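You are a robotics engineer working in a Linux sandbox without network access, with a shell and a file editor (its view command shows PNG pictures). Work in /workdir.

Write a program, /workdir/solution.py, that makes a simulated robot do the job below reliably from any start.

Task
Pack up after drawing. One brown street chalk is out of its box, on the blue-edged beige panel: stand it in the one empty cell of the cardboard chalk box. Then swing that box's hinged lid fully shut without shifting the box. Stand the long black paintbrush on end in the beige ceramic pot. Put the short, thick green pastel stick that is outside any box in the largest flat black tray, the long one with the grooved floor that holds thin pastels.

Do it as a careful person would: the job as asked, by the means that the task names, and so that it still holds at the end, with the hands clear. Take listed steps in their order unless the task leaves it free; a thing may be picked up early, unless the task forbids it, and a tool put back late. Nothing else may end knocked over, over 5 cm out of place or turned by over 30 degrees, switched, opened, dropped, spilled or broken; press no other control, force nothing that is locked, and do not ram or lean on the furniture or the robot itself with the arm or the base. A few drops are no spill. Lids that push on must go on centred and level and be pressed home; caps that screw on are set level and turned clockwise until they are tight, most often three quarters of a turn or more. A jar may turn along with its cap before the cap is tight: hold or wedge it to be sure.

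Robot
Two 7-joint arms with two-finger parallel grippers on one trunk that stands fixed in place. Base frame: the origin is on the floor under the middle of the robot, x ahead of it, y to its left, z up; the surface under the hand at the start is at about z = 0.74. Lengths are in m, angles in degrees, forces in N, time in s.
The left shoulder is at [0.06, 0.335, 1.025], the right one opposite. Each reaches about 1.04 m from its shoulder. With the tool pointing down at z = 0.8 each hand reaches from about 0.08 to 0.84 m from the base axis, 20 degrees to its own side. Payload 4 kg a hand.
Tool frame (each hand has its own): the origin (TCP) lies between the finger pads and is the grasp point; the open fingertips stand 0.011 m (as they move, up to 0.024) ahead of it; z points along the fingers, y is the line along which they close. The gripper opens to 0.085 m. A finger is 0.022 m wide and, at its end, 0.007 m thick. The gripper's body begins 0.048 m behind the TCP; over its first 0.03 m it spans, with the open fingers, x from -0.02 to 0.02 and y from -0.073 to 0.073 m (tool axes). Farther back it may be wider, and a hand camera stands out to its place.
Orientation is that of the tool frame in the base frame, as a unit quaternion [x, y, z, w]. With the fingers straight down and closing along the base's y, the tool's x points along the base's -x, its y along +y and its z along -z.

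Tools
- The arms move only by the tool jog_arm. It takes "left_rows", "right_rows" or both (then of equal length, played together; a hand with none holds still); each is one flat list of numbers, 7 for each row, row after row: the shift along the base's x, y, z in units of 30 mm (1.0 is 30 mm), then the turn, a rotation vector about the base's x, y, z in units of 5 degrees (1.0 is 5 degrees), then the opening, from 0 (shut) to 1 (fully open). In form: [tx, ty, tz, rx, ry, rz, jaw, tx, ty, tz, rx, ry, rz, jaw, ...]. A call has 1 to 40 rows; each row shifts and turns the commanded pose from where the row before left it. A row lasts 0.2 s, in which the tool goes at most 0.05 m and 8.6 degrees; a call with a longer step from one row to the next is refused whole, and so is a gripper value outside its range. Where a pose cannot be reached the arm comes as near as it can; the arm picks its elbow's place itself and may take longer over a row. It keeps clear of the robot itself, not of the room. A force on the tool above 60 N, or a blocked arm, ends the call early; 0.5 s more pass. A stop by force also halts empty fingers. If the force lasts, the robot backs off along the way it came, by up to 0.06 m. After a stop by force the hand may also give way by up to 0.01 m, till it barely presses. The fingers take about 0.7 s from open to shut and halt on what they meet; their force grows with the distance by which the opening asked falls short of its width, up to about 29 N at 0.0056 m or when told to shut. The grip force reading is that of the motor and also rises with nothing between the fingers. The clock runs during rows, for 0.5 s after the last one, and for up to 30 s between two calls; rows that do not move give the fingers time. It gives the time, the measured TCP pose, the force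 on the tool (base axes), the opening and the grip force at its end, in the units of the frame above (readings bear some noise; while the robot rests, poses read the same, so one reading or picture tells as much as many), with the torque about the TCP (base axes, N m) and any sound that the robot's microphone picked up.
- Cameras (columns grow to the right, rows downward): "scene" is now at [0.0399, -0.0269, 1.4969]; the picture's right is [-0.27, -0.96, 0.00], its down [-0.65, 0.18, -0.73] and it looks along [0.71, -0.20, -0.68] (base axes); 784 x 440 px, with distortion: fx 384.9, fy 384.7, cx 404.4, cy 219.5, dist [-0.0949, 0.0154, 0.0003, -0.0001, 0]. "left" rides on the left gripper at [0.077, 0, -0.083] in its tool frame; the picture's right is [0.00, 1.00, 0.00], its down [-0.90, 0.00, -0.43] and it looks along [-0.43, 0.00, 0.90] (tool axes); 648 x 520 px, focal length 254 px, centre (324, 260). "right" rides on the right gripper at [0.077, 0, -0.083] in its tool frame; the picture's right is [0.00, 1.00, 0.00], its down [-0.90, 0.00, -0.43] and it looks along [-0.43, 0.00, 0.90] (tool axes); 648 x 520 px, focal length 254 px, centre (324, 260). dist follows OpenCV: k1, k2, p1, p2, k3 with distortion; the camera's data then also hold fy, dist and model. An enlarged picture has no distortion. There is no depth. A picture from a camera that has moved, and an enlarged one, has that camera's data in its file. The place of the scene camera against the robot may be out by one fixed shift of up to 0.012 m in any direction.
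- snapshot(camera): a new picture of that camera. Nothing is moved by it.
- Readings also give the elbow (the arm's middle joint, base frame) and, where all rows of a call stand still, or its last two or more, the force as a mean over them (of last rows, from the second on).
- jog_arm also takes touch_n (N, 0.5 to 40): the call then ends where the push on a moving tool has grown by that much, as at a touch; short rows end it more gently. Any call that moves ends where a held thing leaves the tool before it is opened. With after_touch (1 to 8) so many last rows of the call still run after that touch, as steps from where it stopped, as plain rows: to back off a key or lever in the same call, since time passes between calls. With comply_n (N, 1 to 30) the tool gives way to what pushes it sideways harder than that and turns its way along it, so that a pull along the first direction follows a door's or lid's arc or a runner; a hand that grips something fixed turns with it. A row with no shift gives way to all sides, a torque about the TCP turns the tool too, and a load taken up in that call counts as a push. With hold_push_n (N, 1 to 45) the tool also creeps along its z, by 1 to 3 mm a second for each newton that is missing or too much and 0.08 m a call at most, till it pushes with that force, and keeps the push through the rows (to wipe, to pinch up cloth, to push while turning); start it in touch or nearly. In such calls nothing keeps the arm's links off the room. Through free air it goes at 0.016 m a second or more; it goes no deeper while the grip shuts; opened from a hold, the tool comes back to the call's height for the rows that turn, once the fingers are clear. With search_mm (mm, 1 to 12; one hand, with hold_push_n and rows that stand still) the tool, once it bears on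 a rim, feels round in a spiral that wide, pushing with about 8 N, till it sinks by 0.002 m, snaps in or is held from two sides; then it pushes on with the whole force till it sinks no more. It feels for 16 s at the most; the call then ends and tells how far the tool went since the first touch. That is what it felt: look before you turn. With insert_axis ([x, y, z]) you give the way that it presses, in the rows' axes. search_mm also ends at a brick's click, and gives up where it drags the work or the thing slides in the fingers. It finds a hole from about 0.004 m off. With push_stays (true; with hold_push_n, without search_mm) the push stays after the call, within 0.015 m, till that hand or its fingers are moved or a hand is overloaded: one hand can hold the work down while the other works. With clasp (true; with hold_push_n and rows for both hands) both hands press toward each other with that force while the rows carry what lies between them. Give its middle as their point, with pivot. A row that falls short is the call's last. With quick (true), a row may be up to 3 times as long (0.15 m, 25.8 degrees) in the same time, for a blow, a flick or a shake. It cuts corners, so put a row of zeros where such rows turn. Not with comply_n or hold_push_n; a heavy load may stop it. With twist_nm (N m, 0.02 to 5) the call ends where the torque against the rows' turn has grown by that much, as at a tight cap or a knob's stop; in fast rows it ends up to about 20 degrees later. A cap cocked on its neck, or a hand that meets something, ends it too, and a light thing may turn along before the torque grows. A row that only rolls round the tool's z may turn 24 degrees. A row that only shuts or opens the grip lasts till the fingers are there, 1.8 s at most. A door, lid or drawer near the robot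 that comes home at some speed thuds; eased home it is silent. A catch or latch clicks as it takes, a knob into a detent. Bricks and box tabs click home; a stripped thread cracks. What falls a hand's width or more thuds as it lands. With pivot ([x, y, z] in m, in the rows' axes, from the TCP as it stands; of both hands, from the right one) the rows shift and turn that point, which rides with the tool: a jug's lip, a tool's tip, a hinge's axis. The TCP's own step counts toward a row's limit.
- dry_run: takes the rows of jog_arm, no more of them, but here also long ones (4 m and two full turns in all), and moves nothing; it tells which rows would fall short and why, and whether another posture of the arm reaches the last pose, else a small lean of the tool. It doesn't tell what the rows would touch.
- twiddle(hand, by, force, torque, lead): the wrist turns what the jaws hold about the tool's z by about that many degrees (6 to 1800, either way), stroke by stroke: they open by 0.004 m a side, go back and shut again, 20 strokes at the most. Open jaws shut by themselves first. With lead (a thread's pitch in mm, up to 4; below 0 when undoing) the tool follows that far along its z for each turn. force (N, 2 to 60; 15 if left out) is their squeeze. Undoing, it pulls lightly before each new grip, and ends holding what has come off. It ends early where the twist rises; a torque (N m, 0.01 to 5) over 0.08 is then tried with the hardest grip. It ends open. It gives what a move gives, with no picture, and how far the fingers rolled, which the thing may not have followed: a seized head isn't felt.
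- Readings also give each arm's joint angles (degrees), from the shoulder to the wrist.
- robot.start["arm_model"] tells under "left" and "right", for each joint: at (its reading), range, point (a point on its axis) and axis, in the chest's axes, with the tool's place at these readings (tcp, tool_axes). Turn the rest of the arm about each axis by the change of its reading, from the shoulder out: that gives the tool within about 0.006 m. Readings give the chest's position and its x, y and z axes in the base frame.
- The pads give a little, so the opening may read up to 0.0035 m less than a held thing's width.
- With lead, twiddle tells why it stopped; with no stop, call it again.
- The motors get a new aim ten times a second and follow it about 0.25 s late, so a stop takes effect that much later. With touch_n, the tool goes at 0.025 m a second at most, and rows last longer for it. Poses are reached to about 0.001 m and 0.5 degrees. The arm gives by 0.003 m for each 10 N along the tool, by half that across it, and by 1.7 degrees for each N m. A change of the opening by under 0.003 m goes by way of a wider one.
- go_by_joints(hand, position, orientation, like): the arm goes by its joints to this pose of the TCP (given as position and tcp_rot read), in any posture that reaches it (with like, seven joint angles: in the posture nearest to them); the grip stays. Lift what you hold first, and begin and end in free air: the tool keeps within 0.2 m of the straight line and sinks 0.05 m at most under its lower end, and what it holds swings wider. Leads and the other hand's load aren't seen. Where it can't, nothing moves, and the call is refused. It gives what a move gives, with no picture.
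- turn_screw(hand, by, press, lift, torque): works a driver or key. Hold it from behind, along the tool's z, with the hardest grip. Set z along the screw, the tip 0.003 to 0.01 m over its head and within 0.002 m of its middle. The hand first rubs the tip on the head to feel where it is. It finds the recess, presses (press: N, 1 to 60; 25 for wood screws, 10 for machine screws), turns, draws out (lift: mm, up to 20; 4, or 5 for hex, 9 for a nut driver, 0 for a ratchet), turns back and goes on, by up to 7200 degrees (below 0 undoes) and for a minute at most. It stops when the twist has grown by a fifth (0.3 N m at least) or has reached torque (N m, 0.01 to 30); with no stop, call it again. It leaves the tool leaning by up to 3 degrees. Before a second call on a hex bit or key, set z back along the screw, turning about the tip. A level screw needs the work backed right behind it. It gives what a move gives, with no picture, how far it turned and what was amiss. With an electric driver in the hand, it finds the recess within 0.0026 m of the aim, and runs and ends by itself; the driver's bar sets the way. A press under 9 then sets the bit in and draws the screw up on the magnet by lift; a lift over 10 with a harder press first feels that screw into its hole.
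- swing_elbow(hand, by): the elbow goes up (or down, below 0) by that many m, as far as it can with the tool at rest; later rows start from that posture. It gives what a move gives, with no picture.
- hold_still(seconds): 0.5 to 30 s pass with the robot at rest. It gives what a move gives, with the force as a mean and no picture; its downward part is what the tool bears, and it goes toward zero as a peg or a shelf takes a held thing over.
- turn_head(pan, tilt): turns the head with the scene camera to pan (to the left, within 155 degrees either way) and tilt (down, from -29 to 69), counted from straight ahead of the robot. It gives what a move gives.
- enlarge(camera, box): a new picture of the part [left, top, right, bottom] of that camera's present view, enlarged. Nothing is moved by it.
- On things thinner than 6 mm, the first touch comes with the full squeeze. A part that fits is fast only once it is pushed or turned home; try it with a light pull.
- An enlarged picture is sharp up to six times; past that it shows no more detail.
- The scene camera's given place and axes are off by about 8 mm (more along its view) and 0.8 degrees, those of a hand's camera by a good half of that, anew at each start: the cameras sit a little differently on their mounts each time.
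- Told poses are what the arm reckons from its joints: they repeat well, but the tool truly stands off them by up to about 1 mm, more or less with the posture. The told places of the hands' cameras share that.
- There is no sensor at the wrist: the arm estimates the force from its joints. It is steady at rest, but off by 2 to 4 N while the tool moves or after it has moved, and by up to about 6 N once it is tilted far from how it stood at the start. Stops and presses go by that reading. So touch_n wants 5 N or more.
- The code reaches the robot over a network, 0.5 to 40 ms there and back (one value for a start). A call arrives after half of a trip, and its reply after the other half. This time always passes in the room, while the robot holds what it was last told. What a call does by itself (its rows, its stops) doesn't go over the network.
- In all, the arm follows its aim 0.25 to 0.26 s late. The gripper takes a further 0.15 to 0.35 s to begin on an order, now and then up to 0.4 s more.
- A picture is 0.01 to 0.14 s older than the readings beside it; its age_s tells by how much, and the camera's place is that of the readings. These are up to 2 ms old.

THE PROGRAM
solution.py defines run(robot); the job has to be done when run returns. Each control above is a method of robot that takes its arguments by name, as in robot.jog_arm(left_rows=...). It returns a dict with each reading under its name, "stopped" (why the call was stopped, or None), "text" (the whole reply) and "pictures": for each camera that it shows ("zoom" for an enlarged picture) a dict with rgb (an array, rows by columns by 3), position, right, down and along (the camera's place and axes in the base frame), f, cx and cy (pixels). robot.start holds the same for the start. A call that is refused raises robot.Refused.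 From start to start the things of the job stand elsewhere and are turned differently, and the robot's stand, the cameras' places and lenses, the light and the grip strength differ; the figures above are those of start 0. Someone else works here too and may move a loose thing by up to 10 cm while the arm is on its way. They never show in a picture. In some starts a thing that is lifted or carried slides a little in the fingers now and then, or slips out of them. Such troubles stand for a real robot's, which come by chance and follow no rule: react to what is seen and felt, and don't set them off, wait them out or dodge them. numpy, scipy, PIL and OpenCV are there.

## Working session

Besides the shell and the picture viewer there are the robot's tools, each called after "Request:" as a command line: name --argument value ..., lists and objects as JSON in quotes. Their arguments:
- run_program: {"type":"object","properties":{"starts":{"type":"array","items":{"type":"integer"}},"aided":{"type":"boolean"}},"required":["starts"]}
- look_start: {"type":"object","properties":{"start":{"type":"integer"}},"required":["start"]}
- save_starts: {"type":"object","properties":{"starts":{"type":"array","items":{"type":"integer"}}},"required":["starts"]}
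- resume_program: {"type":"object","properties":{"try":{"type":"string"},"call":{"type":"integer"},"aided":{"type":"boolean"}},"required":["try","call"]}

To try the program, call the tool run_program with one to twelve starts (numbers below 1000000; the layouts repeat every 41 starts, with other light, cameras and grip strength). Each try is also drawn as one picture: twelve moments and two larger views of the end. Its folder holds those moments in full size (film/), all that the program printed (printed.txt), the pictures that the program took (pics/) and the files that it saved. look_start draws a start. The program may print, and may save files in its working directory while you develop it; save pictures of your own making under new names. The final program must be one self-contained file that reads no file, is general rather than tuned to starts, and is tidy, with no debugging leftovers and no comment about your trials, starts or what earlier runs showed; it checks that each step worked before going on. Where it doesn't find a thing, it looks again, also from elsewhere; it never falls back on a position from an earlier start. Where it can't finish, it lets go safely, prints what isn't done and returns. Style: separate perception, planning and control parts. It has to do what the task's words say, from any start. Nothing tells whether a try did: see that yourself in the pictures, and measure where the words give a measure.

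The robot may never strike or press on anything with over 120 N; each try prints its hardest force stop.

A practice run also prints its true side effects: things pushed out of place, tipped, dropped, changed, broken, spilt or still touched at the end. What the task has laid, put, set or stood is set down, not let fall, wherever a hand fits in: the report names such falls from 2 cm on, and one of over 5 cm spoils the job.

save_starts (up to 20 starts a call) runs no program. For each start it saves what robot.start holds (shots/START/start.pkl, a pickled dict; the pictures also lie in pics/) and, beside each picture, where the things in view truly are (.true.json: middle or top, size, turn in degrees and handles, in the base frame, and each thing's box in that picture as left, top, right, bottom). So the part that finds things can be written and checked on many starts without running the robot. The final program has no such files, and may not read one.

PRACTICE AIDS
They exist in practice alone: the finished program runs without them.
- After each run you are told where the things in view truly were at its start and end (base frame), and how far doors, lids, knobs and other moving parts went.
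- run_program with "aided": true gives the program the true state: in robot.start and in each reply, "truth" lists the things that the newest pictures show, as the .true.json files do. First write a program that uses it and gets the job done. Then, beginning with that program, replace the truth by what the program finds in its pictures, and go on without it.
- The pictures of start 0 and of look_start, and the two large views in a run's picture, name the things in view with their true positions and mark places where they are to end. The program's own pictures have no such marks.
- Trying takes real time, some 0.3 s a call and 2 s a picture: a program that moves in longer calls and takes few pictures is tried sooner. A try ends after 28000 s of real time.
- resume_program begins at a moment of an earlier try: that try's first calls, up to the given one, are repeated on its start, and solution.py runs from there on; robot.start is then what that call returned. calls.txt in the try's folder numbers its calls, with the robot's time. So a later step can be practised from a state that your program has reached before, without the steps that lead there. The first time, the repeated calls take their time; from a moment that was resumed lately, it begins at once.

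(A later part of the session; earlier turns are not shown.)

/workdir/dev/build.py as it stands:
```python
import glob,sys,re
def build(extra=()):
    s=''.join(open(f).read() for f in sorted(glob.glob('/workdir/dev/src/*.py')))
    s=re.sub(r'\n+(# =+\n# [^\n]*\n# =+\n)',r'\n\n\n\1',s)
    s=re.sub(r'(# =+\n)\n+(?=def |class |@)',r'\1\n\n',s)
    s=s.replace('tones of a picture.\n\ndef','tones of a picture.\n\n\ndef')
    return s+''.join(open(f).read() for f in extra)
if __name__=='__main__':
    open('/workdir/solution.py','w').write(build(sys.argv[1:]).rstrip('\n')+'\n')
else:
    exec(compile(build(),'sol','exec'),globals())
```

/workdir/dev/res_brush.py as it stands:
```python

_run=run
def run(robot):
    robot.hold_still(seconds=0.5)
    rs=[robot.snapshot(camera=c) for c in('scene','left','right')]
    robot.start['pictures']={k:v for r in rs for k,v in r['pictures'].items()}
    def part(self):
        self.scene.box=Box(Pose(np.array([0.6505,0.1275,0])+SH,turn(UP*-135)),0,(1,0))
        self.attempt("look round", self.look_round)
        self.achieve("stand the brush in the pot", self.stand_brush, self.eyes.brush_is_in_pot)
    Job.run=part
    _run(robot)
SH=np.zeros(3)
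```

```bash
cd /workdir/dev/src; cat 40_control.py 50_task.py
```

```text
# ======================================================================================
# Control
# ======================================================================================

ROW_SHIFT, ROW_TURN, ROWS_PER_CALL = 0.03, 5.0, 40
GUARD_FORCE, TOUCH_FORCE = 8.0, 5.0


class Failed(Exception):
    """A step did not work; the message tells what was seen or felt."""


class Rig:
    """The link to the robot, with its newest readings."""

    def __init__(self, robot):
        self.robot, self.readings = robot, robot.start
        chest = Pose.of(robot.start["chest position"], robot.start["chest axes"])
        self.arms = [Arm(self, side, Chain(robot.start["arm_model"][side], chest)) for side in ("left", "right")]

    def command(self, name, **arguments):
        """Runs one control and tells why it stopped early, if it did."""
        try:
            self.readings = getattr(self.robot, name)(**arguments)
        except self.robot.Refused as refusal:
            raise Failed(f"{name} was refused: {refusal}") from refusal
        return self.readings["stopped"]

    def wait(self, seconds):
        self.command("hold_still", seconds=seconds)


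class Camera:
    """One of the robot's cameras, with what has been learnt of its errors and its colours."""

    def __init__(self, rig, name, arm=None):
        self.rig, self.name, self.arm = rig, name, arm
        self.told = View.of(rig.robot.start["pictures"][name])
        self.mount = arm.pose.inverse() @ self.told.camera if arm else None
        self.fix, self.desk = Pose(np.zeros(3), np.eye(3)), None

    def corrected(self, view):
        return replace(view, camera=view.camera @ self.fix, desk=self.desk)

    def steady(self):
        """Lets a hand come to rest, so that its readings tell where its camera is."""
        if self.arm:
            self.rig.wait(0.5)
            self.told = replace(self.told, camera=self.arm.pose @ self.mount)

    def whole(self):
        self.steady()
        view = View.of(self.rig.robot.snapshot(camera=self.name)["pictures"][self.name])
        self.told = replace(view, camera=self.told.camera) if self.arm else view
        return self.corrected(self.told)

    def close_up(self, points):
        """An enlarged picture of the part of the view that holds the points."""
        self.steady()
        size = np.array(self.told.rgb.shape[1::-1], float)
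        pixels = np.clip(self.corrected(self.told).project(points), 0, size)
        low, high = pixels.min(0), pixels.max(0)
        half = size / 2 * np.clip(((high - low) / size).max(), 1 / 6, 1)
        middle = np.clip((low + high) / 2, half, size - half)
        box = [int(round(edge)) for edge in (*(middle - half), *(middle + half))]
        view = View.of(self.rig.robot.enlarge(camera=self.name, box=box)["pictures"]["zoom"])
        return self.corrected(replace(view, camera=self.told.camera) if self.arm else view)

    def close_up_around(self, point, reach):
        return self.close_up(point + reach * np.array([level(heading) for heading in range(0, 360, 45)]))

    def adopt(self, true_pose):
        """Learns the camera's error from its true pose at the newest picture."""
        self.fix = self.told.camera.inverse() @ true_pose


class Arm:
    def __init__(self, rig, side, chain):
        self.rig, self.side, self.chain = rig, side, chain
        self.jaw = min(self.width / FULL_OPENING, 1.0)

    def reading(self, name):
        return np.array(self.rig.readings[f"{self.side}_{name}"], float)

    @property
    def pose(self):
        return Pose(self.reading("position"), Rotation.from_quat(self.reading("tcp_rot")).as_matrix())

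    @property
    def joints(self):
        return self.reading("joint angles")

    @property
    def width(self):
        return float(self.reading("width"))

    def jog(self, rows, **options):
        numbers = [float(number) for row in rows for number in (*row, self.jaw)]
        return self.rig.command("jog_arm", **{f"{self.side}_rows": numbers}, **options)

    def follow(self, poses, touch=None):
        """Goes through poses, one a row. With `touch` (N), tells whether a touch ended the move or held it back."""
        options = {"touch_n": touch} if touch else {}
        poses = list(poses)
        while poses:
            rows, last = [], self.pose
            while poses and len(rows) < ROWS_PER_CALL:
                step = between(last, poses[0], 0.045, 8.0)
                rows.append([*(step[0].p - last.p) / ROW_SHIFT, *turn_vector(step[0].R @ last.R.T) / ROW_TURN])
                last = step[0] if len(step) > 1 else poses.pop(0)
            stopped = self.jog(rows, **options)
            distance, angle = self.pose.gap_to(last)
            if touch and ("as much as was asked" in stopped if stopped else distance > 0.006):
                return True
            if stopped or distance > 0.012 or angle > 4:
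                raise Failed(stopped or f"the {self.side} hand fell short by {distance:.3f} m and {angle:.0f} degrees")
        return False

    def line(self, pose, step=0.03, touch=None):
        return self.follow(between(self.pose, pose, step), touch)

    def settle(self, pose, slack=0.0004, tries=4):
        """Edges the tool sideways until it stands within `slack` of the pose, as seen from above."""
        for _ in range(tries):
            miss = (pose.p - self.pose.p) * [1, 1, 0]
            if np.linalg.norm(miss) <= slack:
                break
            self.jog([[*0.7 * miss / ROW_SHIFT, 0, 0, 0]])

    def set_opening(self, opening):
        self.jaw = float(np.clip(opening / FULL_OPENING, 0, 1))
        self.jog([[0] * 6] * 4)

    def take_posture(self, pose, joints):
        stopped = self.rig.command("go_by_joints", hand=self.side, position=pose.p.tolist(),
                                   orientation=Rotation.from_matrix(pose.R).as_quat().tolist(), like=joints.tolist())
        if stopped or self.pose.gap_to(pose)[0] > 0.01:
            raise Failed(stopped or f"the {self.side} hand did not arrive")


@dataclass
class Load:
    """A rod in a hand."""
    arm: Arm
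    held: Rod       # in the tool's frame
    home: Pose      # where the tool was when it took the rod


class Mover:
    """Moves one arm at a time clear of the scene, and keeps track of what it holds."""

    def __init__(self, rig, scene):
        self.rig, self.scene = rig, scene
        self.load = None

    def router(self, arm, slack=False):
        return Router(arm.chain, Relief(self.scene.box, self.scene.columns()), slack)

    def body(self, arm):
        points = hand_points(arm.width)
        return np.vstack([points, load_points(self.load.held)]) if self.load else points

    def rise(self, arm):
        start = arm.pose
        if start.p[2] < ENTRY_Z - 0.01:
            arm.follow([arm.chain.drawn_in(pose, max(EASY_REACH, arm.chain.reach(start) - (pose.p[2] - start.p[2]) / 5))
                        for pose in between(start, start.raised(ENTRY_Z - start.p[2]))])

    def park(self, arms):
        for arm in arms:
            pose = parking_pose(arm.chain)
            if arm.pose.gap_to(pose)[0] > 0.02:
                self.rise(arm)
                arm.take_posture(pose, arm.chain.postures(pose)[0])

    def enter(self, arm, entry, joints, opening=None):
        """Brings the arm into a posture high above the desk, with the other arm out of the way."""
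        self.park(other for other in self.rig.arms if other is not arm)
        self.rise(arm)
        if opening is not None and abs(arm.width - opening) > 0.003:
            arm.set_opening(opening)
        arm.take_posture(entry, joints)

    def travel(self, arm, pose):
        found = self.router(arm, slack=True).route(arm.joints, arm.pose, [pose], self.body(arm))
        if found is None:
            raise Failed(f"there is no clear way for the {arm.side} hand")
        arm.follow(found[0])

    def come_down(self, arm, poses, opening=None):
        """Comes from above to one of the poses; an early one is taken unless it strains the arm."""
        router, body = self.router(arm), self.body(arm) if opening is None else hand_points(opening)
        ways = [(strain + 0.1 * rank, pose, joints)
                for rank, pose in enumerate(poses) for _, joints, strain in router.ways_in(pose, body)]
        if not ways:
            raise Failed(f"the {arm.side} hand can't get where it is needed")
        _, pose, joints = min(ways, key=lambda way: way[0])
        self.enter(arm, router.entry(pose), joints, opening)
        self.travel(arm, pose)

    def carry(self, goal):
        arm, shun = self.load.arm, self.scene.spots_to_shun()
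        for slack in (False, True):
            found = self.router(arm, slack).carry(arm.joints, arm.pose, goal, self.body(arm), shun)
            if found:
                arm.follow(found[0])
                return
        self.come_down(arm, [goal])

    def pick_up(self, arm, rod, grasp):
        arm.set_opening(0)
        if not -0.009 < arm.width - grasp.width(rod) < 0.006:
            raise Failed(f"the fingers shut to {arm.width:.4f} m, not to {grasp.width(rod):.4f} m")
        self.load = Load(arm, grasp.held(rod, arm.pose), arm.pose)
        lifts = (self.router(arm, slack).lifted(arm.pose, self.body(arm)) for slack in (False, True))
        arm.line(next(filter(None, lifts), arm.pose.raised(0.035)), 0.012)

    def rake(self, arm, way):
        """Draws the fingertips over the desk, no farther than they go lightly, and lifts them off."""
        arm.line(arm.pose.moved(NUDGE_WAY * way), 0.004, GUARD_FORCE)
        arm.line(arm.pose.moved(-0.003 * way))
        arm.line(self.router(arm).above(arm.pose, 0.04), 0.012)

    def release(self):
        arm, self.load = self.load.arm, None
        arm.set_opening(arm.width + 0.012)

    def lower(self, goal, leeway):
        """Lowers the load from just above a goal until it rests; a touch more than `leeway` above the goal fails."""
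        arm = self.load.arm
        for _ in range(2):
            if not arm.line(goal.raised(0.008), 0.005, TOUCH_FORCE):
                arm.line(goal.raised(-0.008), 0.0015, TOUCH_FORCE)
            if arm.pose.p[2] < goal.p[2] + leeway:
                return
            arm.line(arm.pose.raised(0.01), 0.005)
        raise Failed("the load met something on its way down")

    def set_down(self, goal):
        """Lays the load down and lifts the hand off it. Gives the rod as it should lie now."""
        arm = self.load.arm
        self.carry(self.router(arm).above(goal, 0.03))
        self.lower(goal, 0.015)
        rod = self.load.held.carried(goal)
        self.release()
        arm.line(self.router(arm).above(arm.pose, 0.04), 0.012)
        return rod

    def free_hands(self):
        """Lays a load back where it was taken, or else on what is under it, and opens empty fingers."""
        if self.load and self.load.arm.width > 0.003:
            arm = self.load.arm
            try:
                arm.line(self.router(arm).above(arm.pose, 0.06), 0.012)
                self.set_down(self.load.home)
            except Failed:
                if self.load:
                    arm.line(arm.pose.raised(DESK_Z - arm.pose.p[2]), 0.005, TOUCH_FORCE)
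                    self.release()
        self.load = None
        for arm in self.rig.arms:
            if arm.jaw == 0:
                arm.set_opening(arm.width + 0.012)


# ======================================================================================
# The task
# ======================================================================================

ATTEMPTS = 5
UNREADABLE = (ValueError, IndexError, cv2.error)    # what a picture that shows nothing of use may raise


class Job:
    def __init__(self, robot):
        self.rig, self.scene = Rig(robot), Scene()
        self.eyes, self.mover = Eyes(self.rig, self.scene), Mover(self.rig, self.scene)

    def nearest_arm(self, point):
        return min(self.rig.arms, key=lambda arm: np.linalg.norm(point - arm.chain.shoulder))

    # Finding and taking things

    def look_round(self):
        self.mover.park(self.rig.arms)
        if self.eyes.head.desk is None:
            self.eyes.face_desk()
        self.eyes.survey()

    def ready_camera(self, arm):
        """Calibrates a hand's camera before its first use."""
        if self.eyes.hands[arm].desk is not None:
            return
        for spot in backdrops(self.scene, arm.chain):
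            self.mover.come_down(arm, facing(arm.chain, spot, 0.0, 0.12, (65, 80)), FULL_OPENING)
            if self.eyes.calibrate(arm):
                return
        raise Failed(f"the {arm.side} hand's camera doesn't show the fingertips clearly")

    def search(self, name, seek):
        """Seeks a thing with the head's camera, then with the hands' from several places."""
        found = seek(self.eyes.head)
        for arm in self.rig.arms:
            for point in lookouts(arm.chain):
                if found is None:
                    self.ready_camera(arm)
                    self.mover.come_down(arm, facing(arm.chain, point, 0.0, 0.0, (65, 80)), FULL_OPENING)
                    found = seek(self.eyes.hands[arm])
        if found is None:
            raise Failed(f"the {name} isn't found")
        return found

    def find_rod(self, kind):
        return self.search(kind.name, lambda camera: seek_rod(camera, kind, self.scene.box))

    def fetch(self, arm, kind, rod, grasps, goals, plunge=0.0):
        """Takes a lying rod in a way that leads to one of the goals, and gives that goal.

        A rod that can't be taken so where it lies is first laid on the bare desk, or else raked clear.
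        """
        for _ in range(ATTEMPTS + 2):
            carrier, transfer = arm, plan_transfer(self.mover.router(arm), self.scene, rod, grasps, goals, plunge)
            direct = transfer is not None
            if not direct:
                carrier, transfer = self.plan_detour(arm, kind, rod, min(grasps, key=lambda grasp: grasp.cost))
            rod, arrived = self.home_in(carrier, kind, rod, transfer)
            if arrived and isinstance(transfer.grasp, Nudge):
                self.mover.rake(carrier, transfer.grasp.way(rod))
                self.look_round()
                rod = self.find_rod(kind)
            elif arrived:
                self.mover.pick_up(carrier, rod, transfer.grasp)
                if direct:
                    return transfer.goal
                rod = self.mover.set_down(transfer.goal)
                rod = self.look_at_rod(carrier, kind, kind.lying(rod.centre, heading_of(rod.axis), DESK_Z))
        raise Failed(f"the {kind.name} doesn't stay where it can be taken")

    def plan_detour(self, arm, kind, rod, last_grasp):
        """Gives a hand and its plan to bring the rod to a place where it is easier to take."""
        rests = desk_rests(self.scene, self.mover.router(arm), rod, last_grasp)
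        relay = partial(plan_transfer, grasps=fetching_grasps(rod), goals=partial(lay_down_poses, targets=rests))
        carriers = sorted(self.rig.arms, key=lambda other: other is not arm)
        for slack, plan, carrier in itertools.product((False, True), (relay, plan_nudge), carriers):
            transfer = plan(self.mover.router(carrier, slack), self.scene, rod)
            if transfer:
                return carrier, transfer
        raise Failed(f"neither hand can take the {kind.name} where it lies")

    def look_at_rod(self, arm, kind, guess):
        rod = rod_near(self.eyes.hands[arm].whole(), kind, guess, self.scene.box)
        if rod is None:
            raise Failed(f"the {kind.name} is no longer where it was seen")
        return rod

    def home_in(self, arm, kind, rod, transfer):
        """Brings the open fingers round a rod, looking on the way.

        Gives the rod as last seen and whether the fingers are round it; they aren't if it lies too far from the plan.
        """
        grasp, planned = transfer.grasp, transfer.grasp.pose(rod)
        router = self.mover.router(arm, slack=True)
        self.ready_camera(arm)
        self.mover.enter(arm, transfer.entry, transfer.entry_joints, grasp.opening(rod))
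        for height in (0.12, 0.035, 0.035, 0.035):
            aimed = grasp.pose(rod)
            self.mover.travel(arm, router.above(aimed, height))
            rod = self.look_at_rod(arm, kind, rod)
            pose = grasp.pose(rod)
            if not (pose.is_near(planned, 0.02, 15) and with_room(router, self.scene, rod, [grasp])):
                break
            if height < 0.1 and pose.is_near(aimed, 0.005, 5):
                if self.straddle(arm, kind, rod, pose):
                    return rod, True
                arm.line(router.above(pose, height), 0.012)
        return rod, False

    def straddle(self, arm, kind, rod, pose):
        """Lowers the open fingers round a rod; tells whether they got down and it is still there."""
        if arm.line(pose, 0.005, GUARD_FORCE):
            if arm.pose.p[2] > pose.p[2] + 0.004:
                self.scene.snags += (fingertips(arm.pose, arm.width),)
                return False
            arm.line(arm.pose.raised(0.0012))
        seen = measure_lying(self.eyes.hands[arm].whole(), kind, rod)
        return seen is None or np.linalg.norm(seen.centre - rod.centre) < 0.01

    # The chalk

    def stand_chalk(self):
        scene = self.scene
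        scene.box = self.search("open chalk box", seek_box)
        arm = self.nearest_arm(scene.box.middle)
        chalk = self.find_rod(CHALK)
        self.ready_camera(arm)
        self.mover.come_down(arm, box_viewing_poses(scene.box), FULL_OPENING)
        self.eyes.inspect_box(arm)
        self.fetch(arm, CHALK, chalk, standing_grasps(),
                   lambda grasp, rod: [(chalk_over_cell(scene.box, grasp.held(rod), 0.04), 0.0)], plunge=0.09)
        load = self.mover.load
        self.mover.carry(chalk_over_cell(scene.box, load.held, 0.04))
        for _ in range(ATTEMPTS):
            self.hover_over_cell(load)
            if self.insert_chalk(arm, scene.box, load.held.towards(UP)):
                self.mover.release()
                arm.line(arm.pose.raised(0.09), 0.012)
                return
            arm.line(arm.pose.raised(0.04), 0.012)
        raise Failed("the chalk doesn't go into its cell")

    def hover_over_cell(self, load):
        """Brings the chalk's foot just over the empty cell, measuring until the aim holds."""
        arm = load.arm
        for _ in range(ATTEMPTS):
            load.held = self.eyes.chalk_at_box(arm, load.held)
            hover = chalk_over_cell(self.scene.box, load.held, 0.01)
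            if arm.pose.is_near(hover, 0.004, 2):
                return
            arm.line(hover, 0.012, GUARD_FORCE)
        raise Failed("the chalk doesn't keep still over its cell")

    def insert_chalk(self, arm, box, held):
        """Lowers the chalk into the cell until the fingers meet its neighbours; tells whether it went in."""
        def foot():
            return (box.pose.inverse() @ arm.pose).apply(held.at(held.length / 2)) - [*box.cell_xy(*box.empty_cell), 0]

        def shift_to(x, y):
            arm.settle(arm.pose.moved(box.pose.R @ ([x, y, 0] - foot() * [1, 1, 0])))

        def sinks_to(z, step):
            return not arm.line(arm.pose.raised(z - foot()[2]), step, TOUCH_FORCE)

        inward = -np.sign(box.cell_xy(*box.empty_cell)[1])
        arm.line(chalk_over_cell(box, held, 0.004), 0.004)
        shift_to(0, 0.0008 * inward)
        if not sinks_to(DIVIDER_Z + 0.004, 0.0012):
            return False
        for x, y in ((0, -0.0003), (0, -0.0013), (0.0012, -0.0003), (-0.0012, -0.0003), (0, 0.0008)):
            shift_to(x, y * inward)
            if sinks_to(DIVIDER_Z - 0.009, 0.0008):
                sinks_to(BOX_FLOOR_Z + 0.01, 0.002)
                return True
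            arm.line(arm.pose.raised(0.005), 0.002)
        return False

    # The lid

    def shut_lid(self):
        """Hooks the shut fingers behind the lid, follows its arc and eases it home."""
        box = self.scene.box
        arm = self.nearest_arm(box.middle)
        self.mover.come_down(arm, lid_poses(box, [box.lid_angle], 0.04, 0.17), 0.0)
        if arm.line(lid_poses(box, [box.lid_angle], 0.04)[0], 0.012, GUARD_FORCE):
            raise Failed("the hand met something behind the lid")
        if arm.follow(lid_poses(box, np.arange(box.lid_angle, 6, -3.0)), GUARD_FORCE):
            raise Failed("the lid is held up on its way")
        arm.line(lid_poses(box, [0], -0.002)[0], 0.0008, TOUCH_FORCE)

    # The brush

    def stand_brush(self):
        scene = self.scene
        scene.brush_top, scene.pot = None, self.search("pot", seek_pot)
        arm = self.nearest_arm(scene.pot)
        brush = self.find_rod(BRUSH)
        self.ready_camera(arm)
        self.mover.come_down(arm, facing(arm.chain, scene.pot, 0.1, 0.125, (50, 40)), FULL_OPENING)
        self.eyes.measure_pot(arm)
        ahead = heading_of(scene.pot - arm.chain.shoulder)
        hover = self.fetch(arm, BRUSH, brush, brush_grasps(),
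                           lambda grasp, rod: brush_over_pot(scene.pot, grasp.held(rod), ahead), BRUSH_DROP)
        load = self.mover.load
        goal = brush_in_pot(self.hover_over_pot(load, hover), load.held)
        self.mover.lower(goal, 0.02)
        self.mover.release()
        scene.brush_top = load.held.carried(goal).at(0.05)
        arm.line(arm.pose.moved(-0.08 * arm.pose.R[:, 2]), 0.015)

    def hover_over_pot(self, load, hover):
        """Brings the brush's foot over the pot, measuring both until the aim holds. Gives that aim."""
        arm, scene = load.arm, self.scene
        self.mover.carry(hover)
        for _ in range(ATTEMPTS):
            if not self.eyes.brush_at_pot(load):
                arm.line(hover.moved(0.11 * unit((arm.chain.shoulder - hover.p) * [1, 1, 0])), 0.015)
                if not self.eyes.brush_at_pot(load):
                    raise Failed("the pot and the brush's foot aren't both seen")
            last, router = hover, self.mover.router(arm)
            aims = [(pose, cost) for pose, cost in brush_over_pot(scene.pot, load.held, heading_of(hover.R[:, 2]))
                    if router.fits(pose, self.mover.body(arm))]
            if not aims:
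                raise Failed("the pot is out of reach as the brush is held")
            hover = min(aims, key=lambda item: item[1])[0]
            arm.line(hover, 0.015)
            if hover.is_near(last, 0.006, 3):
                return hover
        raise Failed("the brush doesn't keep still over the pot")

    # The pastel stick

    def put_stick(self):
        scene = self.scene
        shoulders = [arm.chain.shoulder for arm in self.rig.arms]
        stick = self.find_rod(STICK)
        scene.tray_spot = self.search("tray's empty part", lambda camera: seek_tray_spot(camera, shoulders))
        arm, rests = self.nearest_arm(scene.tray_spot.middle), tray_rests(scene.tray_spot)
        self.mover.set_down(self.fetch(arm, STICK, stick, fetching_grasps(stick),
                                       lambda grasp, rod: lay_down_poses(grasp, rod, rests)))

    # Running the steps

    def attempt(self, name, action):
        """Runs an action and gives its result; if it fails, tells why and gives None."""
        try:
            return action()
        except (Failed, *UNREADABLE) as trouble:
            print(f"{name}: {trouble}")
            return None

    def achieve(self, name, step, check):
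        """Tries a step until the cameras show it done; tells whether they did."""
        for _ in range(ATTEMPTS):
            for action in (step, self.mover.free_hands, self.look_round):
                self.attempt(name, action)
            if self.attempt(name, check):
                return True
        print(f"Not done: {name}")
        return False

    def run(self):
        self.attempt("look round", self.look_round)
        if self.achieve("stand the chalk in its box", self.stand_chalk, self.eyes.box_is_full):
            self.achieve("shut the lid", self.shut_lid, self.eyes.lid_is_shut)
        else:
            print("Not done: shut the lid")
        self.achieve("stand the brush in the pot", self.stand_brush, self.eyes.brush_is_in_pot)
        self.achieve("put the green stick in the tray", self.put_stick, self.eyes.stick_is_in_tray)


def run(robot):
    Job(robot).run()
```

```bash
cd /workdir/dev/src; cat 45_eyes.py 30_planning.py
```

```text
# ======================================================================================
# Looking: which pictures to take, and what to read from them
# ======================================================================================

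def seek_box(camera):
    """The open box anywhere in a camera's view, or None."""
    rough = find_open_box(camera.whole(), DESK_GRID)
    fit = rough and measure_box(camera.close_up(rough.corners(0.03)), rough, [1e-4] * 3 + [0.3] * 3)
    return fit and fit[1]


def seek_pot(camera):
    """The middle of the pot's rim anywhere in a camera's view, or None."""
    rough = find_pot(camera.whole(), DESK_GRID)
    return None if rough is None else pot_near(camera, rough)


def pot_near(camera, guess):
    return find_pot(camera.close_up_around(guess, 0.14), Grid.around(guess, 0.16, 0.001))


def seek_rod(camera, kind, box):
    """A rod of this kind that lies in the open anywhere in a camera's view, or None."""
    view = camera.whole()
    allowed = open_ground(view) & beside_box(view, box, DESK_GRID, DESK_Z + kind.radius)
    for guess in lying_candidates(view, kind, DESK_GRID, DESK_Z, allowed):
        floor = floor_under(view, guess.centre) if kind is CHALK else DESK_Z
        close = camera.close_up_around(guess.centre, kind.length / 2 + 0.04)
        rod = measure_lying(close, kind, kind.lying(guess.centre, heading_of(guess.axis), floor))
        if rod:
            return rod
    return None


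def rod_near(view, kind, guess, box):
    """The rod where it was last seen or as far from there as it may have been moved, or None."""
    rod = measure_lying(view, kind, guess)
    if rod is None:
        grid = Grid.around(guess.centre, kind.length / 2 + 0.14, 0.002)
        others = lying_candidates(view, kind, grid, guess.foot_z, beside_box(view, box, grid, guess.centre[2]))
        rod = next(filter(None, (measure_lying(view, kind, other) for other in others)), None)
    if kind is BRUSH:
        return rod or (guess if brush_end_shows(view, guess) else None)
    if rod and kind is CHALK:
        rod = measure_chalk(view, rod) or rod
    return rod and rod.towards(guess.axis)


def seek_tray_spot(camera, shoulders):
    """The roomiest empty part of the grooved tray that is in reach, or None."""
    def distance(point):
        return min(np.linalg.norm((point - shoulder)[:2]) for shoulder in shoulders)

    def spot_near(point):
        return find_tray_spot(camera.close_up_around(point, 0.14), point)

    spots = [spot_near(point) for point in tray_candidates(camera.whole()) if distance(point) < 0.95]
    spots = [spot for spot in spots if distance(spot.middle) < 0.9 and spot.room > 0.015]
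    best = spots and spot_near(max(spots, key=lambda spot: spot.room).middle)
    return best if best and best.room > 0.02 else None


class Eyes:
    """The three cameras, and the looks that keep them in agreement with each other and with the hands."""

    def __init__(self, rig, scene):
        self.rig, self.scene = rig, scene
        self.head = Camera(rig, "scene")
        self.hands = {arm: Camera(rig, arm.side, arm) for arm in rig.arms}

    def face_desk(self):
        way = DESK_GRID.points(DESK_Z).mean((0, 1)) - self.head.told.camera.p
        self.rig.command("turn_head", pan=float(heading_of(way)), tilt=float(angle_between(way, way * [1, 1, 0])))
        self.head.desk = desk_colour(self.head.whole(), DESK_GRID.points(DESK_Z)[::5, ::5].reshape(-1, 3))

    def survey(self):
        """Notes the bare parts of the desk and the tall things on it."""
        view = self.head.whole()
        self.scene.clutter = ~bare_desk(view)
        places = {"pot": find_pot(view, DESK_GRID), "bowl": find_bowl(view), "sharpener": find_sharpener(view)}
        for name, place in places.items():
            if place is not None:
                setattr(self.scene, name, place)

    def calibrate(self, arm):
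        """Learns a hand camera's true place from the open fingertips over the bare desk; tells whether it could."""
        camera = self.hands[arm]
        view = camera.whole()
        fitted, share = fit_camera_to_fingers(view, arm.pose)
        if share > 0.7:
            points = DESK_GRID.points(DESK_Z)[~self.scene.clutter][::7]
            camera.adopt(fitted.camera)
            camera.desk = desk_colour(fitted, points[np.linalg.norm((points - arm.pose.p)[:, :2], axis=1) < 0.25])
        return share > 0.7

    def box_from_both(self, arm, points, blockers):
        """Measures the box from a hand and makes the head agree with that. Gives both views and the box."""
        fit = measure_box(self.hands[arm].close_up(points), self.scene.box, [0.001] * 3 + [0.3] * 3, blockers)
        if fit is None:
            raise Failed(f"the {arm.side} hand's camera doesn't show the open box")
        near, box = fit
        fit = measure_box(self.head.close_up(points), box, SCENE_CAMERA_SPREAD, blockers)
        if fit is None:
            raise Failed("the head's camera doesn't show the open box")
        far = replace(fit[0], camera=box.pose @ fit[1].pose.inverse() @ fit[0].camera)
        self.head.adopt(far.camera)
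        return near, far, box

    def inspect_box(self, arm):
        """Measures the box and finds its empty cell."""
        near, far, box = self.box_from_both(arm, self.scene.box.corners(0.025), finger_blockers(arm.pose, arm.width))
        empty = empty_cells([near, far], box)
        if len(empty) != 1:
            raise Failed(f"the box shows {len(empty)} empty cells")
        self.scene.box = replace(box, empty_cell=empty[0])

    def chalk_at_box(self, arm, held):
        """Measures the box and, against it, the chalk in the hand. Gives the chalk in the tool's frame."""
        chalk = held.carried(arm.pose)
        points = np.vstack([self.scene.box.corners(0.008), chalk.surface()])
        near, far, self.scene.box = self.box_from_both(arm, points, [chalk, *finger_blockers(arm.pose, arm.width)])
        chalk, share = fit_chalk([near, far], chalk, [0.005] * 3 + [6] * 3, (0.008, 0.005, 0.003, 0.002, 0.0012, 0.001))
        if share < 0.45:
            raise Failed("the chalk isn't seen clearly in the hand")
        return chalk.carried(arm.pose.inverse())

    def box_from_head(self):
        box = self.scene.box
        lid = box.lid_point(np.array([-0.6, 0.6]) * BOX_WIDTH, LID_LENGTH + 0.01, box.lid_angle)
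        return self.head.close_up(np.vstack([box.corners(0.02), lid]))

    def box_is_full(self):
        """Also notes how far the lid stands open."""
        fit = self.scene.box and measure_box(self.box_from_head(), self.scene.box, [1e-4] * 3 + [0.01] * 3)
        if fit is None:
            return False
        view, box = fit
        self.scene.box = replace(box, lid_angle=measure_lid(view, box, np.arange(80.0, 120.0))[0])
        return not empty_cells([view], box)

    def lid_is_shut(self):
        view, box = self.box_from_head(), self.scene.box
        angle, clarity = measure_lid(view, box, np.arange(0.0, 30.0))
        shut = angle < 3 and clarity > 0.3 and len(empty_cells([view], box)) > len(Box.cells()) - 3
        if shut:
            self.scene.box = replace(box, lid_angle=0.0)
        return shut

    def measure_pot(self, arm):
        """Measures the pot from a hand and makes the head agree with that."""
        pot = pot_near(self.hands[arm], self.scene.pot)
        if pot is None:
            raise Failed(f"the {arm.side} hand's camera doesn't show the pot")
        self.scene.pot, from_head = pot, pot_near(self.head, pot)
        if from_head is not None:
            self.head.adopt(self.head.corrected(self.head.told).camera.moved(pot - from_head))

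    def brush_at_pot(self, load):
        """Measures the brush in the hand and the pot under it; tells whether both are seen."""
        foot = load.arm.pose.apply(load.held.at(BRUSH_FOOT))
        held = measure_held_brush(self.hands[load.arm].close_up_around(foot, 0.07), load.arm.pose, load.held)
        pot = pot_near(self.head, self.scene.pot)
        if held is None or pot is None:
            return False
        load.held, self.scene.pot = held, pot
        return True

    def brush_is_in_pot(self):
        if self.scene.pot is None:
            return False
        view = self.head.close_up_around(self.scene.pot, 0.08)
        pot = find_pot(view, Grid.around(self.scene.pot, 0.06, 0.001))
        return black_in_pot(view, self.scene.pot if pot is None else pot) > 0.03

    def stick_is_in_tray(self):
        spot = self.scene.tray_spot
        if spot is None:
            return False
        view, grid = self.head.close_up_around(spot.middle, 0.1), Grid.around(spot.middle, 0.08, 0.001)
        return any(measure_lying(view, STICK, guess) for guess in lying_candidates(view, STICK, grid, TRAY_FLOOR_Z))


# ======================================================================================
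# Planning: the arm
# ======================================================================================

MAX_REACH = 0.729       # shoulder to wrist, with the elbow still a little bent
EASY_REACH = 0.70
ENTRY_Z = 1.05          # the hand changes posture only at this height, above all things
ELBOW_ROOM = 0.50       # the elbows keep this near to the robot's middle, since the room beside it isn't seen

# Signs and offsets of the joint angles that keep the tool in place: shoulder and wrist can each be flipped.
TWINS = [([1, shoulder, 1, 1, 1, wrist, 1], 90 * np.array([1 - shoulder, 0, 1 - shoulder, 0, 1 - wrist, 0, 1 - wrist]))
         for shoulder in (1, -1) for wrist in (1, -1)]


class Chain:
    """Kinematics of one arm. Like the real arm, it follows a path with the least joint motion."""

    def __init__(self, model, chest):
        self.zero = np.array(model["at"], float)
        self.limits = np.array(model["range"], float)
        self.axes = np.array([unit(chest.R @ axis) for axis in model["axis"]])
        self.anchors = chest.apply(model["point"])
        self.tool = chest @ Pose.of(model["tcp"], model["tool_axes"])
        self.shoulder = self.anchors[1]
        self.hand_length = np.linalg.norm(self.tool.p - self.anchors[5])

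    def frames(self, joints):
        """The tool's pose, and a point on each joint with its axis."""
        R, t, points, axes = np.eye(3), np.zeros(3), [], []
        for axis, anchor, angle in zip(self.axes, self.anchors, joints - self.zero):
            points.append(R @ anchor + t)
            axes.append(R @ axis)
            R = R @ turn(axis * angle)
            t = points[-1] - R @ anchor
        return Pose(t, R) @ self.tool, np.array(points), np.array(axes)

    def jacobian(self, tool, points, axes):
        return np.vstack([np.cross(axes, tool.p - points).T, axes.T * self.hand_length])

    def solve(self, joints, pose, rounds=6):
        """The nearest joint angles that give a pose, with the joints' points; None if it isn't reached."""
        for _ in range(rounds):
            tool, points, axes = self.frames(joints)
            error = np.r_[pose.p - tool.p, self.hand_length * cv2.Rodrigues(pose.R @ tool.R.T)[0].ravel()]
            if np.linalg.norm(error) < 7e-4:
                return joints, points
            J = self.jacobian(tool, points, axes)
            change = np.degrees(J.T @ np.linalg.solve(J @ J.T + 2e-5 * np.eye(6), error))
            joints = joints + change * min(1.0, 25 / np.abs(change).max())
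        return None

    def margin(self, joints):
        return min((joints - self.limits[:, 0]).min(), (self.limits[:, 1] - joints).min())

    def reach(self, pose):
        return np.linalg.norm(pose.p - self.hand_length * pose.R[:, 2] - self.shoulder)

    def drawn_in(self, pose, reach=EASY_REACH):
        """The pose, shifted level towards the shoulder until it is within reach."""
        inward = unit((self.shoulder - pose.p + self.hand_length * pose.R[:, 2]) * [1, 1, 0])
        for _ in range(100):
            if self.reach(pose) <= reach:
                break
            pose = pose.moved(0.004 * inward)
        return pose

    def strain(self, joints, points):
        """How awkward a posture is: a low elbow, a joint near its limit, a straight wrist."""
        shoulder, elbow, wrist = points[1], points[3], points[5]
        line = unit(wrist - shoulder)
        swivel = angle_between(elbow - shoulder - line * ((elbow - shoulder) @ line), UP - line * line[2])
        rolls = np.abs(joints[[0, 2, 4, 6]]).max()
        return ((swivel / 60) ** 2 + (max(rolls - 135, 0) / 30) ** 2 + (max(abs(joints[5]) - 100, 0) / 15) ** 2
                + (max(30 - abs(joints[5]), 0) / 20) ** 2 + 0.15 * (joints[5] < 0) + (joints[0] / 300) ** 2)

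    def postures(self, pose):
        """Joint angles that give a pose, from all round the elbow's circle, easiest first."""
        joints = self.zero
        for step in between(self.tool, pose):
            joints = (self.solve(joints, step) or (joints,))[0]
        start = self.solve(joints, pose, 30)
        if start is None:
            return []
        circle = [start]
        for sense in (1, -1):
            joints, along = start[0], None
            for _ in range(14):
                idle = np.linalg.svd(self.jacobian(*self.frames(joints)))[2][-1]
                along = idle * (sense if along is None else np.sign(idle @ along))
                step = self.solve(joints + 18 * along, pose)
                if step is None:
                    break
                joints = step[0]
                circle.append(step)
        found = [(wrapped(joints * signs + offsets), points) for joints, points in circle for signs, offsets in TWINS]
        found = [(self.strain(joints, points), joints) for joints, points in found if self.margin(joints) > 6]
        easiest = [joints for _, joints in sorted(found, key=lambda item: item[0])[:12]]
        return [step[0] for step in (self.solve(joints, pose, 12) for joints in easiest) if step]


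def between(start, end, step=0.03, step_angle=6.0, long_way=False):
    """Poses from start (left out) to end: a straight line, an even swing of the fingers, an even roll."""
    tip = swing(start.R[:, 2], end.R[:, 2])
    rest = (turn(tip) @ start.R).T @ end.R
    roll = np.degrees(np.arctan2(rest[1, 0], rest[0, 0]))
    if long_way:
        roll -= 360 * np.sign(roll)
    count = max(np.linalg.norm(end.p - start.p) / step, np.hypot(np.linalg.norm(tip), roll) / step_angle, 1)
    parts = np.linspace(0, 1, int(np.ceil(count)) + 1)[1:]
    return [Pose(start.p + (end.p - start.p) * s, turn(tip * s) @ start.R @ turn(UP * roll * s)) for s in parts]


# ======================================================================================
# Planning: keeping clear
# ======================================================================================

def block(xs, ys, zs, spacing=0.014):
    """Points over the faces of a block."""
    ticks = [np.linspace(a, b, int(abs(b - a) / spacing) + 2) for a, b in (xs, ys, zs)]
    points = np.stack(np.meshgrid(*ticks, indexing="ij"), -1)
    outer = np.ones(points.shape[:3], bool)
    outer[1:-1, 1:-1, 1:-1] = False
    return points[outer]


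def finger_points(opening):
    half, lead = opening / 2, fingertip_lead(opening)
    pad = (-PAD_HALF_WIDTH, PAD_HALF_WIDTH)
    finger = np.vstack([block(pad, (half, half + PAD_THICKNESS), (lead - 0.006, lead)),
                        block(pad, (half, half + 0.013), (lead - 0.04, lead - 0.006))])
    return np.vstack([finger, finger * [1, -1, 1]])


def fingertips(tool, opening):
    return tool.apply([[0, side * (opening + PAD_THICKNESS) / 2, fingertip_lead(opening)] for side in (1, -1)])


def hand_points(opening):
    """Points over the hand, in the tool frame."""
    half, lead = opening / 2, fingertip_lead(opening)
    joint, knuckle = np.array([0, half + 0.025, lead - 0.042]), np.array([0, 0.061 + 0.15 * opening, -0.065])
    edge = np.vstack([np.linspace(joint, knuckle, 5), np.linspace(knuckle, knuckle - [0, 0, 0.025], 3)])
    links = np.vstack([edge * [1, side, 1] + [x, 0, 0] for side in (1, -1) for x in (-0.018, 0, 0.018)])
    wrist = Rod(np.array([0, 0, -0.18]), UP, 0.17, 0.038).surface(10, 14)
    return np.vstack([finger_points(opening), links, wrist,
                      block((-0.02, 0.02), (-0.04, 0.04), (-0.095, -0.048), 0.02),
                      block((-0.055, -0.035), (-0.02, 0.02), (-0.12, -0.083)),
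                      block((0.064, 0.097), (-0.014, 0.014), (-0.113, -0.082)),
                      block((0.04, 0.076), (-0.047, 0.047), (-0.165, -0.142), 0.02)])


class Relief:
    """The height of the things that stand on the desk, widened by several margins."""

    def __init__(self, box, columns):
        self.grid = Grid.over(-0.2, 1.4, -0.9, 0.9, 0.004)
        ground = self.grid.points(0.0)
        height = np.full(self.grid.shape, DESK_Z, np.float32)
        for centre, radius, top in columns:
            inside = np.linalg.norm(ground[..., :2] - centre[:2], axis=-1) < radius
            height[inside] = np.maximum(height[inside], top)
        if box is not None:
            local = box.pose.inverse().apply(ground)
            height[(abs(local[..., 0]) < BOX_WIDTH / 2) & (abs(local[..., 1]) < BOX_DEPTH / 2)] = HINGE_Z
            along, radius = np.meshgrid(np.linspace(-0.5, 0.5, 80) * BOX_WIDTH, np.linspace(0, LID_LENGTH, 60))
            lid = box.lid_point(along, radius, box.lid_angle)
            np.maximum.at(height, self.grid.index(lid), lid[..., 2])
        self.tight, self.near, self.wide, self.far = (cv2.dilate(height, self.grid.disc(margin))
                                                      for margin in (0.004, 0.008, 0.02, 0.06))

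    def clearance(self, points, heights):
        return (points[:, 2] - heights[self.grid.index(points)]).min()

    def crowding(self, points):
        """0 where points keep well clear of all that stands on the desk, up to 1 where they come close."""
        heights = self.wide[self.grid.index(points)]
        tall = heights > DESK_Z + 0.001
        return float(np.clip((heights + 0.015 - points[:, 2])[tall].max(initial=0) / 0.015, 0, 1))

    def arm_clears(self, joints_at):
        links = np.vstack([np.linspace(joints_at[2], joints_at[3], 4), np.linspace(joints_at[3], joints_at[5], 9)])
        return self.clearance(links, self.far) > 0.065 and joints_at[3][2] > DESK_Z + 0.22


class Router:
    """Finds paths that one arm can follow without touching anything.

    Plans are made without slack where that can be done. They are carried out with it, as the arm never quite
    takes the planned posture.
    """

    def __init__(self, chain, relief, slack=False):
        self.chain, self.relief, self.slack = chain, relief, slack

    def fits(self, pose, body):
        heights = self.relief.tight if self.slack else self.relief.near
        return self.chain.reach(pose) <= MAX_REACH and self.relief.clearance(pose.apply(body), heights) > -0.001

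    def sound(self, before, joints, points):
        """Whether a step keeps off the joints' limits, whips no joint round and leaves the arm clear."""
        margin, whip, elbow = (1, 22, ELBOW_ROOM + 0.04) if self.slack else (5, 14, ELBOW_ROOM)
        return (self.chain.margin(joints) > margin and abs(joints - before)[::2].max() < whip
                and abs(points[3, 1]) < elbow and self.relief.arm_clears(points))

    def trace(self, joints, poses, body):
        """The joint angles at the end of a path and the worst strain on the way; None if it can't be done."""
        strain = 0.0
        for pose in poses:
            step = self.chain.solve(joints, pose) if self.fits(pose, body) else None
            if step is None or not self.sound(joints, *step):
                return None
            joints = step[0]
            strain = max(strain, self.chain.strain(*step))
        return joints, strain

    def route(self, joints, start, waypoints, body):
        """A path through waypoints, rolling whichever way the wrist allows: (poses, joints, strain) or None."""
        if not waypoints:
            return [], joints, 0.0
        for long_way in (False, True)[:1 + (start.gap_to(waypoints[0])[1] > 60)]:
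            poses = [self.chain.drawn_in(pose, max(EASY_REACH, self.chain.reach(start), self.chain.reach(waypoints[0])))
                     for pose in between(start, waypoints[0], long_way=long_way)]
            leg = self.trace(joints, poses, body)
            rest = leg and self.route(leg[0], waypoints[0], waypoints[1:], body)
            if rest:
                return poses + rest[0], rest[1], max(leg[1], rest[2])
        return None

    def above(self, pose, height):
        reach = min(self.chain.reach(pose), MAX_REACH) - height / 5
        return self.chain.drawn_in(pose.raised(height), max(EASY_REACH, reach))

    def lifted(self, pose, body):
        """Just above a pose, and as far aside as it takes to free a load from a tall thing beside it; else None."""
        shifts = [way * level(heading) for way in np.arange(0.005, 0.05, 0.005) for heading in range(0, 360, 20)]
        poses = (self.above(pose.moved(shift), 0.035) for shift in (0.0, *shifts))
        return next((above for above in poses if self.fits(above, body)), None)

    def entry(self, pose):
        return self.chain.drawn_in(pose.raised(max(ENTRY_Z - pose.p[2], 0)))

    def ways_in(self, pose, body):
        """Ways to come down on a pose from its entry, as (joints at the pose, joints at the entry, strain)."""
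        stops = [self.above(pose, height) for height in (0.04, 0.12) if pose.p[2] + height < ENTRY_Z]
        for joints in self.chain.postures(pose)[:8:2] if self.fits(pose, body) else ():
            up = self.route(joints, pose, [*stops, self.entry(pose)], body)
            down = up and self.route(up[1], self.entry(pose), [*stops[::-1], pose], body)
            if down:
                yield down[1], up[1], down[2]

    def carry(self, joints, start, end, body, shun=()):
        """The lowest clear path from one pose to another, going round the (centre, radius) spots to shun."""
        ways = [[]] + [[centre + side * (radius + 0.04) * unit(np.cross(end.p - start.p, UP))]
                       for centre, radius in shun for side in (1, -1)]
        ways.sort(key=lambda way: (crosses([start.p, *way, end.p], shun), path_length([start.p, *way, end.p])))
        for way, z in itertools.product(ways, np.arange(max(start.p[2], end.p[2]), ENTRY_Z + 0.05, 0.035)):
            first, last = self.above(start, z - start.p[2]), self.above(end, z - end.p[2])
            middle = [self.chain.drawn_in(Pose(np.r_[point[:2], z], last.R)) for point in way]
            found = self.route(joints, start, [first, *middle, last, end], body)
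            if found and all(self.relief.crowding(pose.apply(body)) < 0.7 for pose in found[0]
                             if min(np.linalg.norm((pose.p - anchor.p)[:2]) for anchor in (start, end)) > 0.04):
                return found
        return None


def path_length(points):
    return np.linalg.norm(np.diff(np.array(points)[:, :2], axis=0), axis=1).sum()


def crosses(points, spots):
    line = np.vstack([np.linspace(a[:2], b[:2], 30) for a, b in zip(points, points[1:])])
    return any(np.linalg.norm(line - centre[:2], axis=1).min() < radius for centre, radius in spots)
```

```bash
cd /workdir/dev; python3 build.py spy.py res_brush.py; cat nudgetest.py; cat s.sh; ls ../runs | tail -20; sed -n 110,125p ../runs/031_start37/calls.txt | cut -c1-150
```

```text
import sys; sys.path.insert(0,'/workdir/dev')
from plantest import *
LOW=[([.686,-.233],-135,.019,.007,.014),([.791,.033],-135,.019,.007,.014),([.659,-.037],-132,.075,.017,.007),([.835,-.040],-60,.031,.012,.011)]
def rect(P,c,yaw,hx,hy):
    l=(P-np.r_[c[:2],0])@turn(UP*yaw); return np.hypot(np.maximum(abs(l[:,0])-hx,0),np.maximum(abs(l[:,1])-hy,0))
def blocked(g,rod,sh):
    half=g.opening(rod)/2; lead=fingertip_lead(2*half); f=block((-.011,.011),(half,half+.007),(lead-.02,lead),.003); P=g.pose(rod).apply(np.vstack([f,f*[1,-1,1]]))
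    return any(((rect(P,np.array(c)+sh[:2],y,a,b)==0)&(P[:,2]<DESK_Z+h-.003)).any() for c,y,a,b,h in LOW)
def gap(sc,r,sh):
    P=r.at(np.linspace(-.5,.5,45)*r.length); g={}
    g['bowl']=np.linalg.norm((P-sc.bowl)[:,:2],axis=1).min()-0.053
    g['pot']=np.linalg.norm((P-sc.pot)[:,:2],axis=1).min()-0.0365
    g['box']=rect(P,sc.box.pose.p,-135,.075,.058).min(); g['sharp']=rect(P,sc.sharpener,-135,.06,.046).min()
    for i,(c,y,a,b,h) in enumerate(LOW): g[f'low{i}']=rect(P,np.array(c)+sh[:2],y,a,b).min()
    if min(g.values())<r.radius+.002: return None
    k=min(g,key=g.get); return k,g[k]-r.radius
def story(arm,other,sc,rod,grasps,goals,pl,sh):
    out=''; sc.snags=()
    for _ in range(12):
        rt=Router(arm,Relief(sc.box,sc.columns())); t=plan_transfer(rt,sc,rod,grasps,goals,pl); what='direct'
        if t is None:
            rests=desk_rests(sc,rt,rod,min(grasps,key=lambda g:g.cost))
            relay=partial(plan_transfer,grasps=fetching_grasps(rod),goals=partial(lay_down_poses,targets=rests))
            for sl,plan,c in itertools.product((False,True),(relay,plan_nudge),(arm,other)):
                t=plan(Router(c,rt.relief,sl),sc,rod)
                if t: break
            if t is None: return out+'NONE'
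            what=('relay' if plan is relay else 'NUDGE')+('' if c is arm else '-other')+('-slack' if sl else '')
        g=t.grasp; out+=f"{what}({g.skew},{g.dip},{int(g.camera_up)},{g.station:.3f},{getattr(g,'spare',getattr(g,'side',0))})"
        if not blocked(g,rod,sh): return out
        out+='x '; sc.snags+=(fingertips(g.pose(rod),g.opening(rod)),)*2
    return out+'STUCK'
if __name__=='__main__':
  what=sys.argv[1]; seed=int(sys.argv[2]); N=int(sys.argv[3]); tight=float(sys.argv[4]); rng=np.random.default_rng(seed); tot=0; n=0
  while n<N:
    s=int(rng.integers(41)) if n or seed else 37; L,R,sc,rods,st=world(s); r=rods[what]; sh=sc.bowl-[0.799,-0.156,0.8]; sc.box.lid_angle=0
    for _ in range(5):
        q=replace(r,centre=r.centre+rng.uniform(0.04,0.1)*level(rng.uniform(0,360)),axis=level(heading_of(r.axis)+rng.uniform(-15,15)))
        if not(n or seed): q=BRUSH.lying([.735,-.128],-126,DESK_Z)
        g=gap(sc,q,sh)
        if g is None: continue
        tot+=1
        if g[1]>tight: continue
        n+=1; ah=heading_of(sc.pot-R.shoulder); t0=time.time()
        if what=='brush': o=story(R,L,sc,q,brush_grasps(),lambda g,r:brush_over_pot(sc.pot,g.held(r),ah),0.11,sh)
        else:
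            sc.brush_top=sc.pot+0.05*level(ah); o=story(R,L,sc,q,fetching_grasps(q),partial(lay_down_poses,targets=tray_rests(sc.tray_spot)),0,sh)
        print(s,(q.centre-sh)[:2].round(3),round(heading_of(q.axis)),g[0],round(g[1]*1000),o,f'{time.time()-t0:.0f}s',flush=True)
  print('of',tot)
#!/bin/bash
# summary of runs
for d in "$@"; do echo "== $d"; grep -E "${P:-TRUE (bristle|pencil pot|soft half)|FAILED|measure_held|STOP.*(left the|leaves|slip)|plan_transfer -> G}" $d/log.txt | grep -v "^\[0 " | sed 's/  */ /g; s/ j\[.*//' | cut -c1-150; done
029_start0
029_start24
029_start28
029_start42
029_start49
029_start53
029_start56
029_start62
030_start30
030_start31
030_start32
030_start33
030_start34
030_start35
031_start36
031_start37
031_start38
031_start39
031_start40
033_start37
110 236.7 s jog_arm
111 245.8 s go_by_joints
112 247.6 s jog_arm
113 248.6 s hold_still
114 248.6 s snapshot
115 250.7 s jog_arm
116 251.7 s hold_still
117 251.8 s snapshot
118 257.0 s jog_arm
119 267.4 s go_by_joints
120 267.4 s snapshot
121 268.2 s enlarge
122 268.3 s snapshot
123 268.6 s enlarge
124 268.8 s snapshot
125 272.3 s enlarge
```

Request:
resume_program --try "031_start37" --call 119 --aided true

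```text
start 37: the program ran to its end; ended at 472 s after 101 calls; force stops 0; side effects: none; picture: runs/034_start37/film.png
truly, at the start (base frame, m): street chalk middle [0.969, 0.212, 0.761], turned -135.0 degrees; empty cell of the chalk box top [0.641, 0.178, 0.743], turned -135.0 degrees; chalk box lid middle [0.7, 0.078, 0.875], turned to 101.0 degrees (shut 0.0, open 112.0); bristle brush middle [0.679, -0.099, 0.746], turned -132.0 degrees; pencil pot middle [0.998, -0.129, 0.788], turned 56.0 degrees; soft half stick middle [0.455, 0.085, 0.747], turned -76.0 degrees; slotted pastel tray top [0.938, -0.541, 0.752], turned -135.0 degrees; electric pencil sharpener middle [0.601, -0.297, 0.801], turned -135.0 degrees; street chalk middle [0.579, 0.116, 0.778], turned -149.0 degrees; street chalk middle [0.6, 0.137, 0.778], turned -149.0 degrees; shavings tray middle [0.592, -0.288, 0.765], turned -135.0 degrees; street chalk middle [0.621, 0.157, 0.778], turned -149.0 degrees; street chalk middle [0.599, 0.096, 0.778], turned -149.0 degrees; street chalk middle [0.62, 0.117, 0.778], turned -149.0 degrees; street chalk middle [0.641, 0.137, 0.778], turned -149.0 degrees; street chalk middle [0.619, 0.076, 0.778], turned -149.0 degrees
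truly, at the end (base frame, m): chalk box lid middle [0.649, 0.129, 0.816], turned to -0.0 degrees (shut 0.0, open 112.0); bristle brush middle [1.028, -0.127, 0.839], turned 12.0 degrees; pencil pot middle [0.999, -0.129, 0.788], turned 56.0 degrees; soft half stick middle [0.455, 0.085, 0.747], turned -76.0 degrees; slotted pastel tray top [0.938, -0.541, 0.752], turned -135.0 degrees
truly, parts that move: chalk box lid turns from 0 (shut) to 112 (open) degrees: 101 at the start, -0 to 101 on the way, -0 at the end; fixative spray trigger turns from 0 (shut) to 20 (open) degrees: -0 at the start, -0 to -0 on the way, -0 at the end
robot time 471.3 calls 97 pictures 33
```

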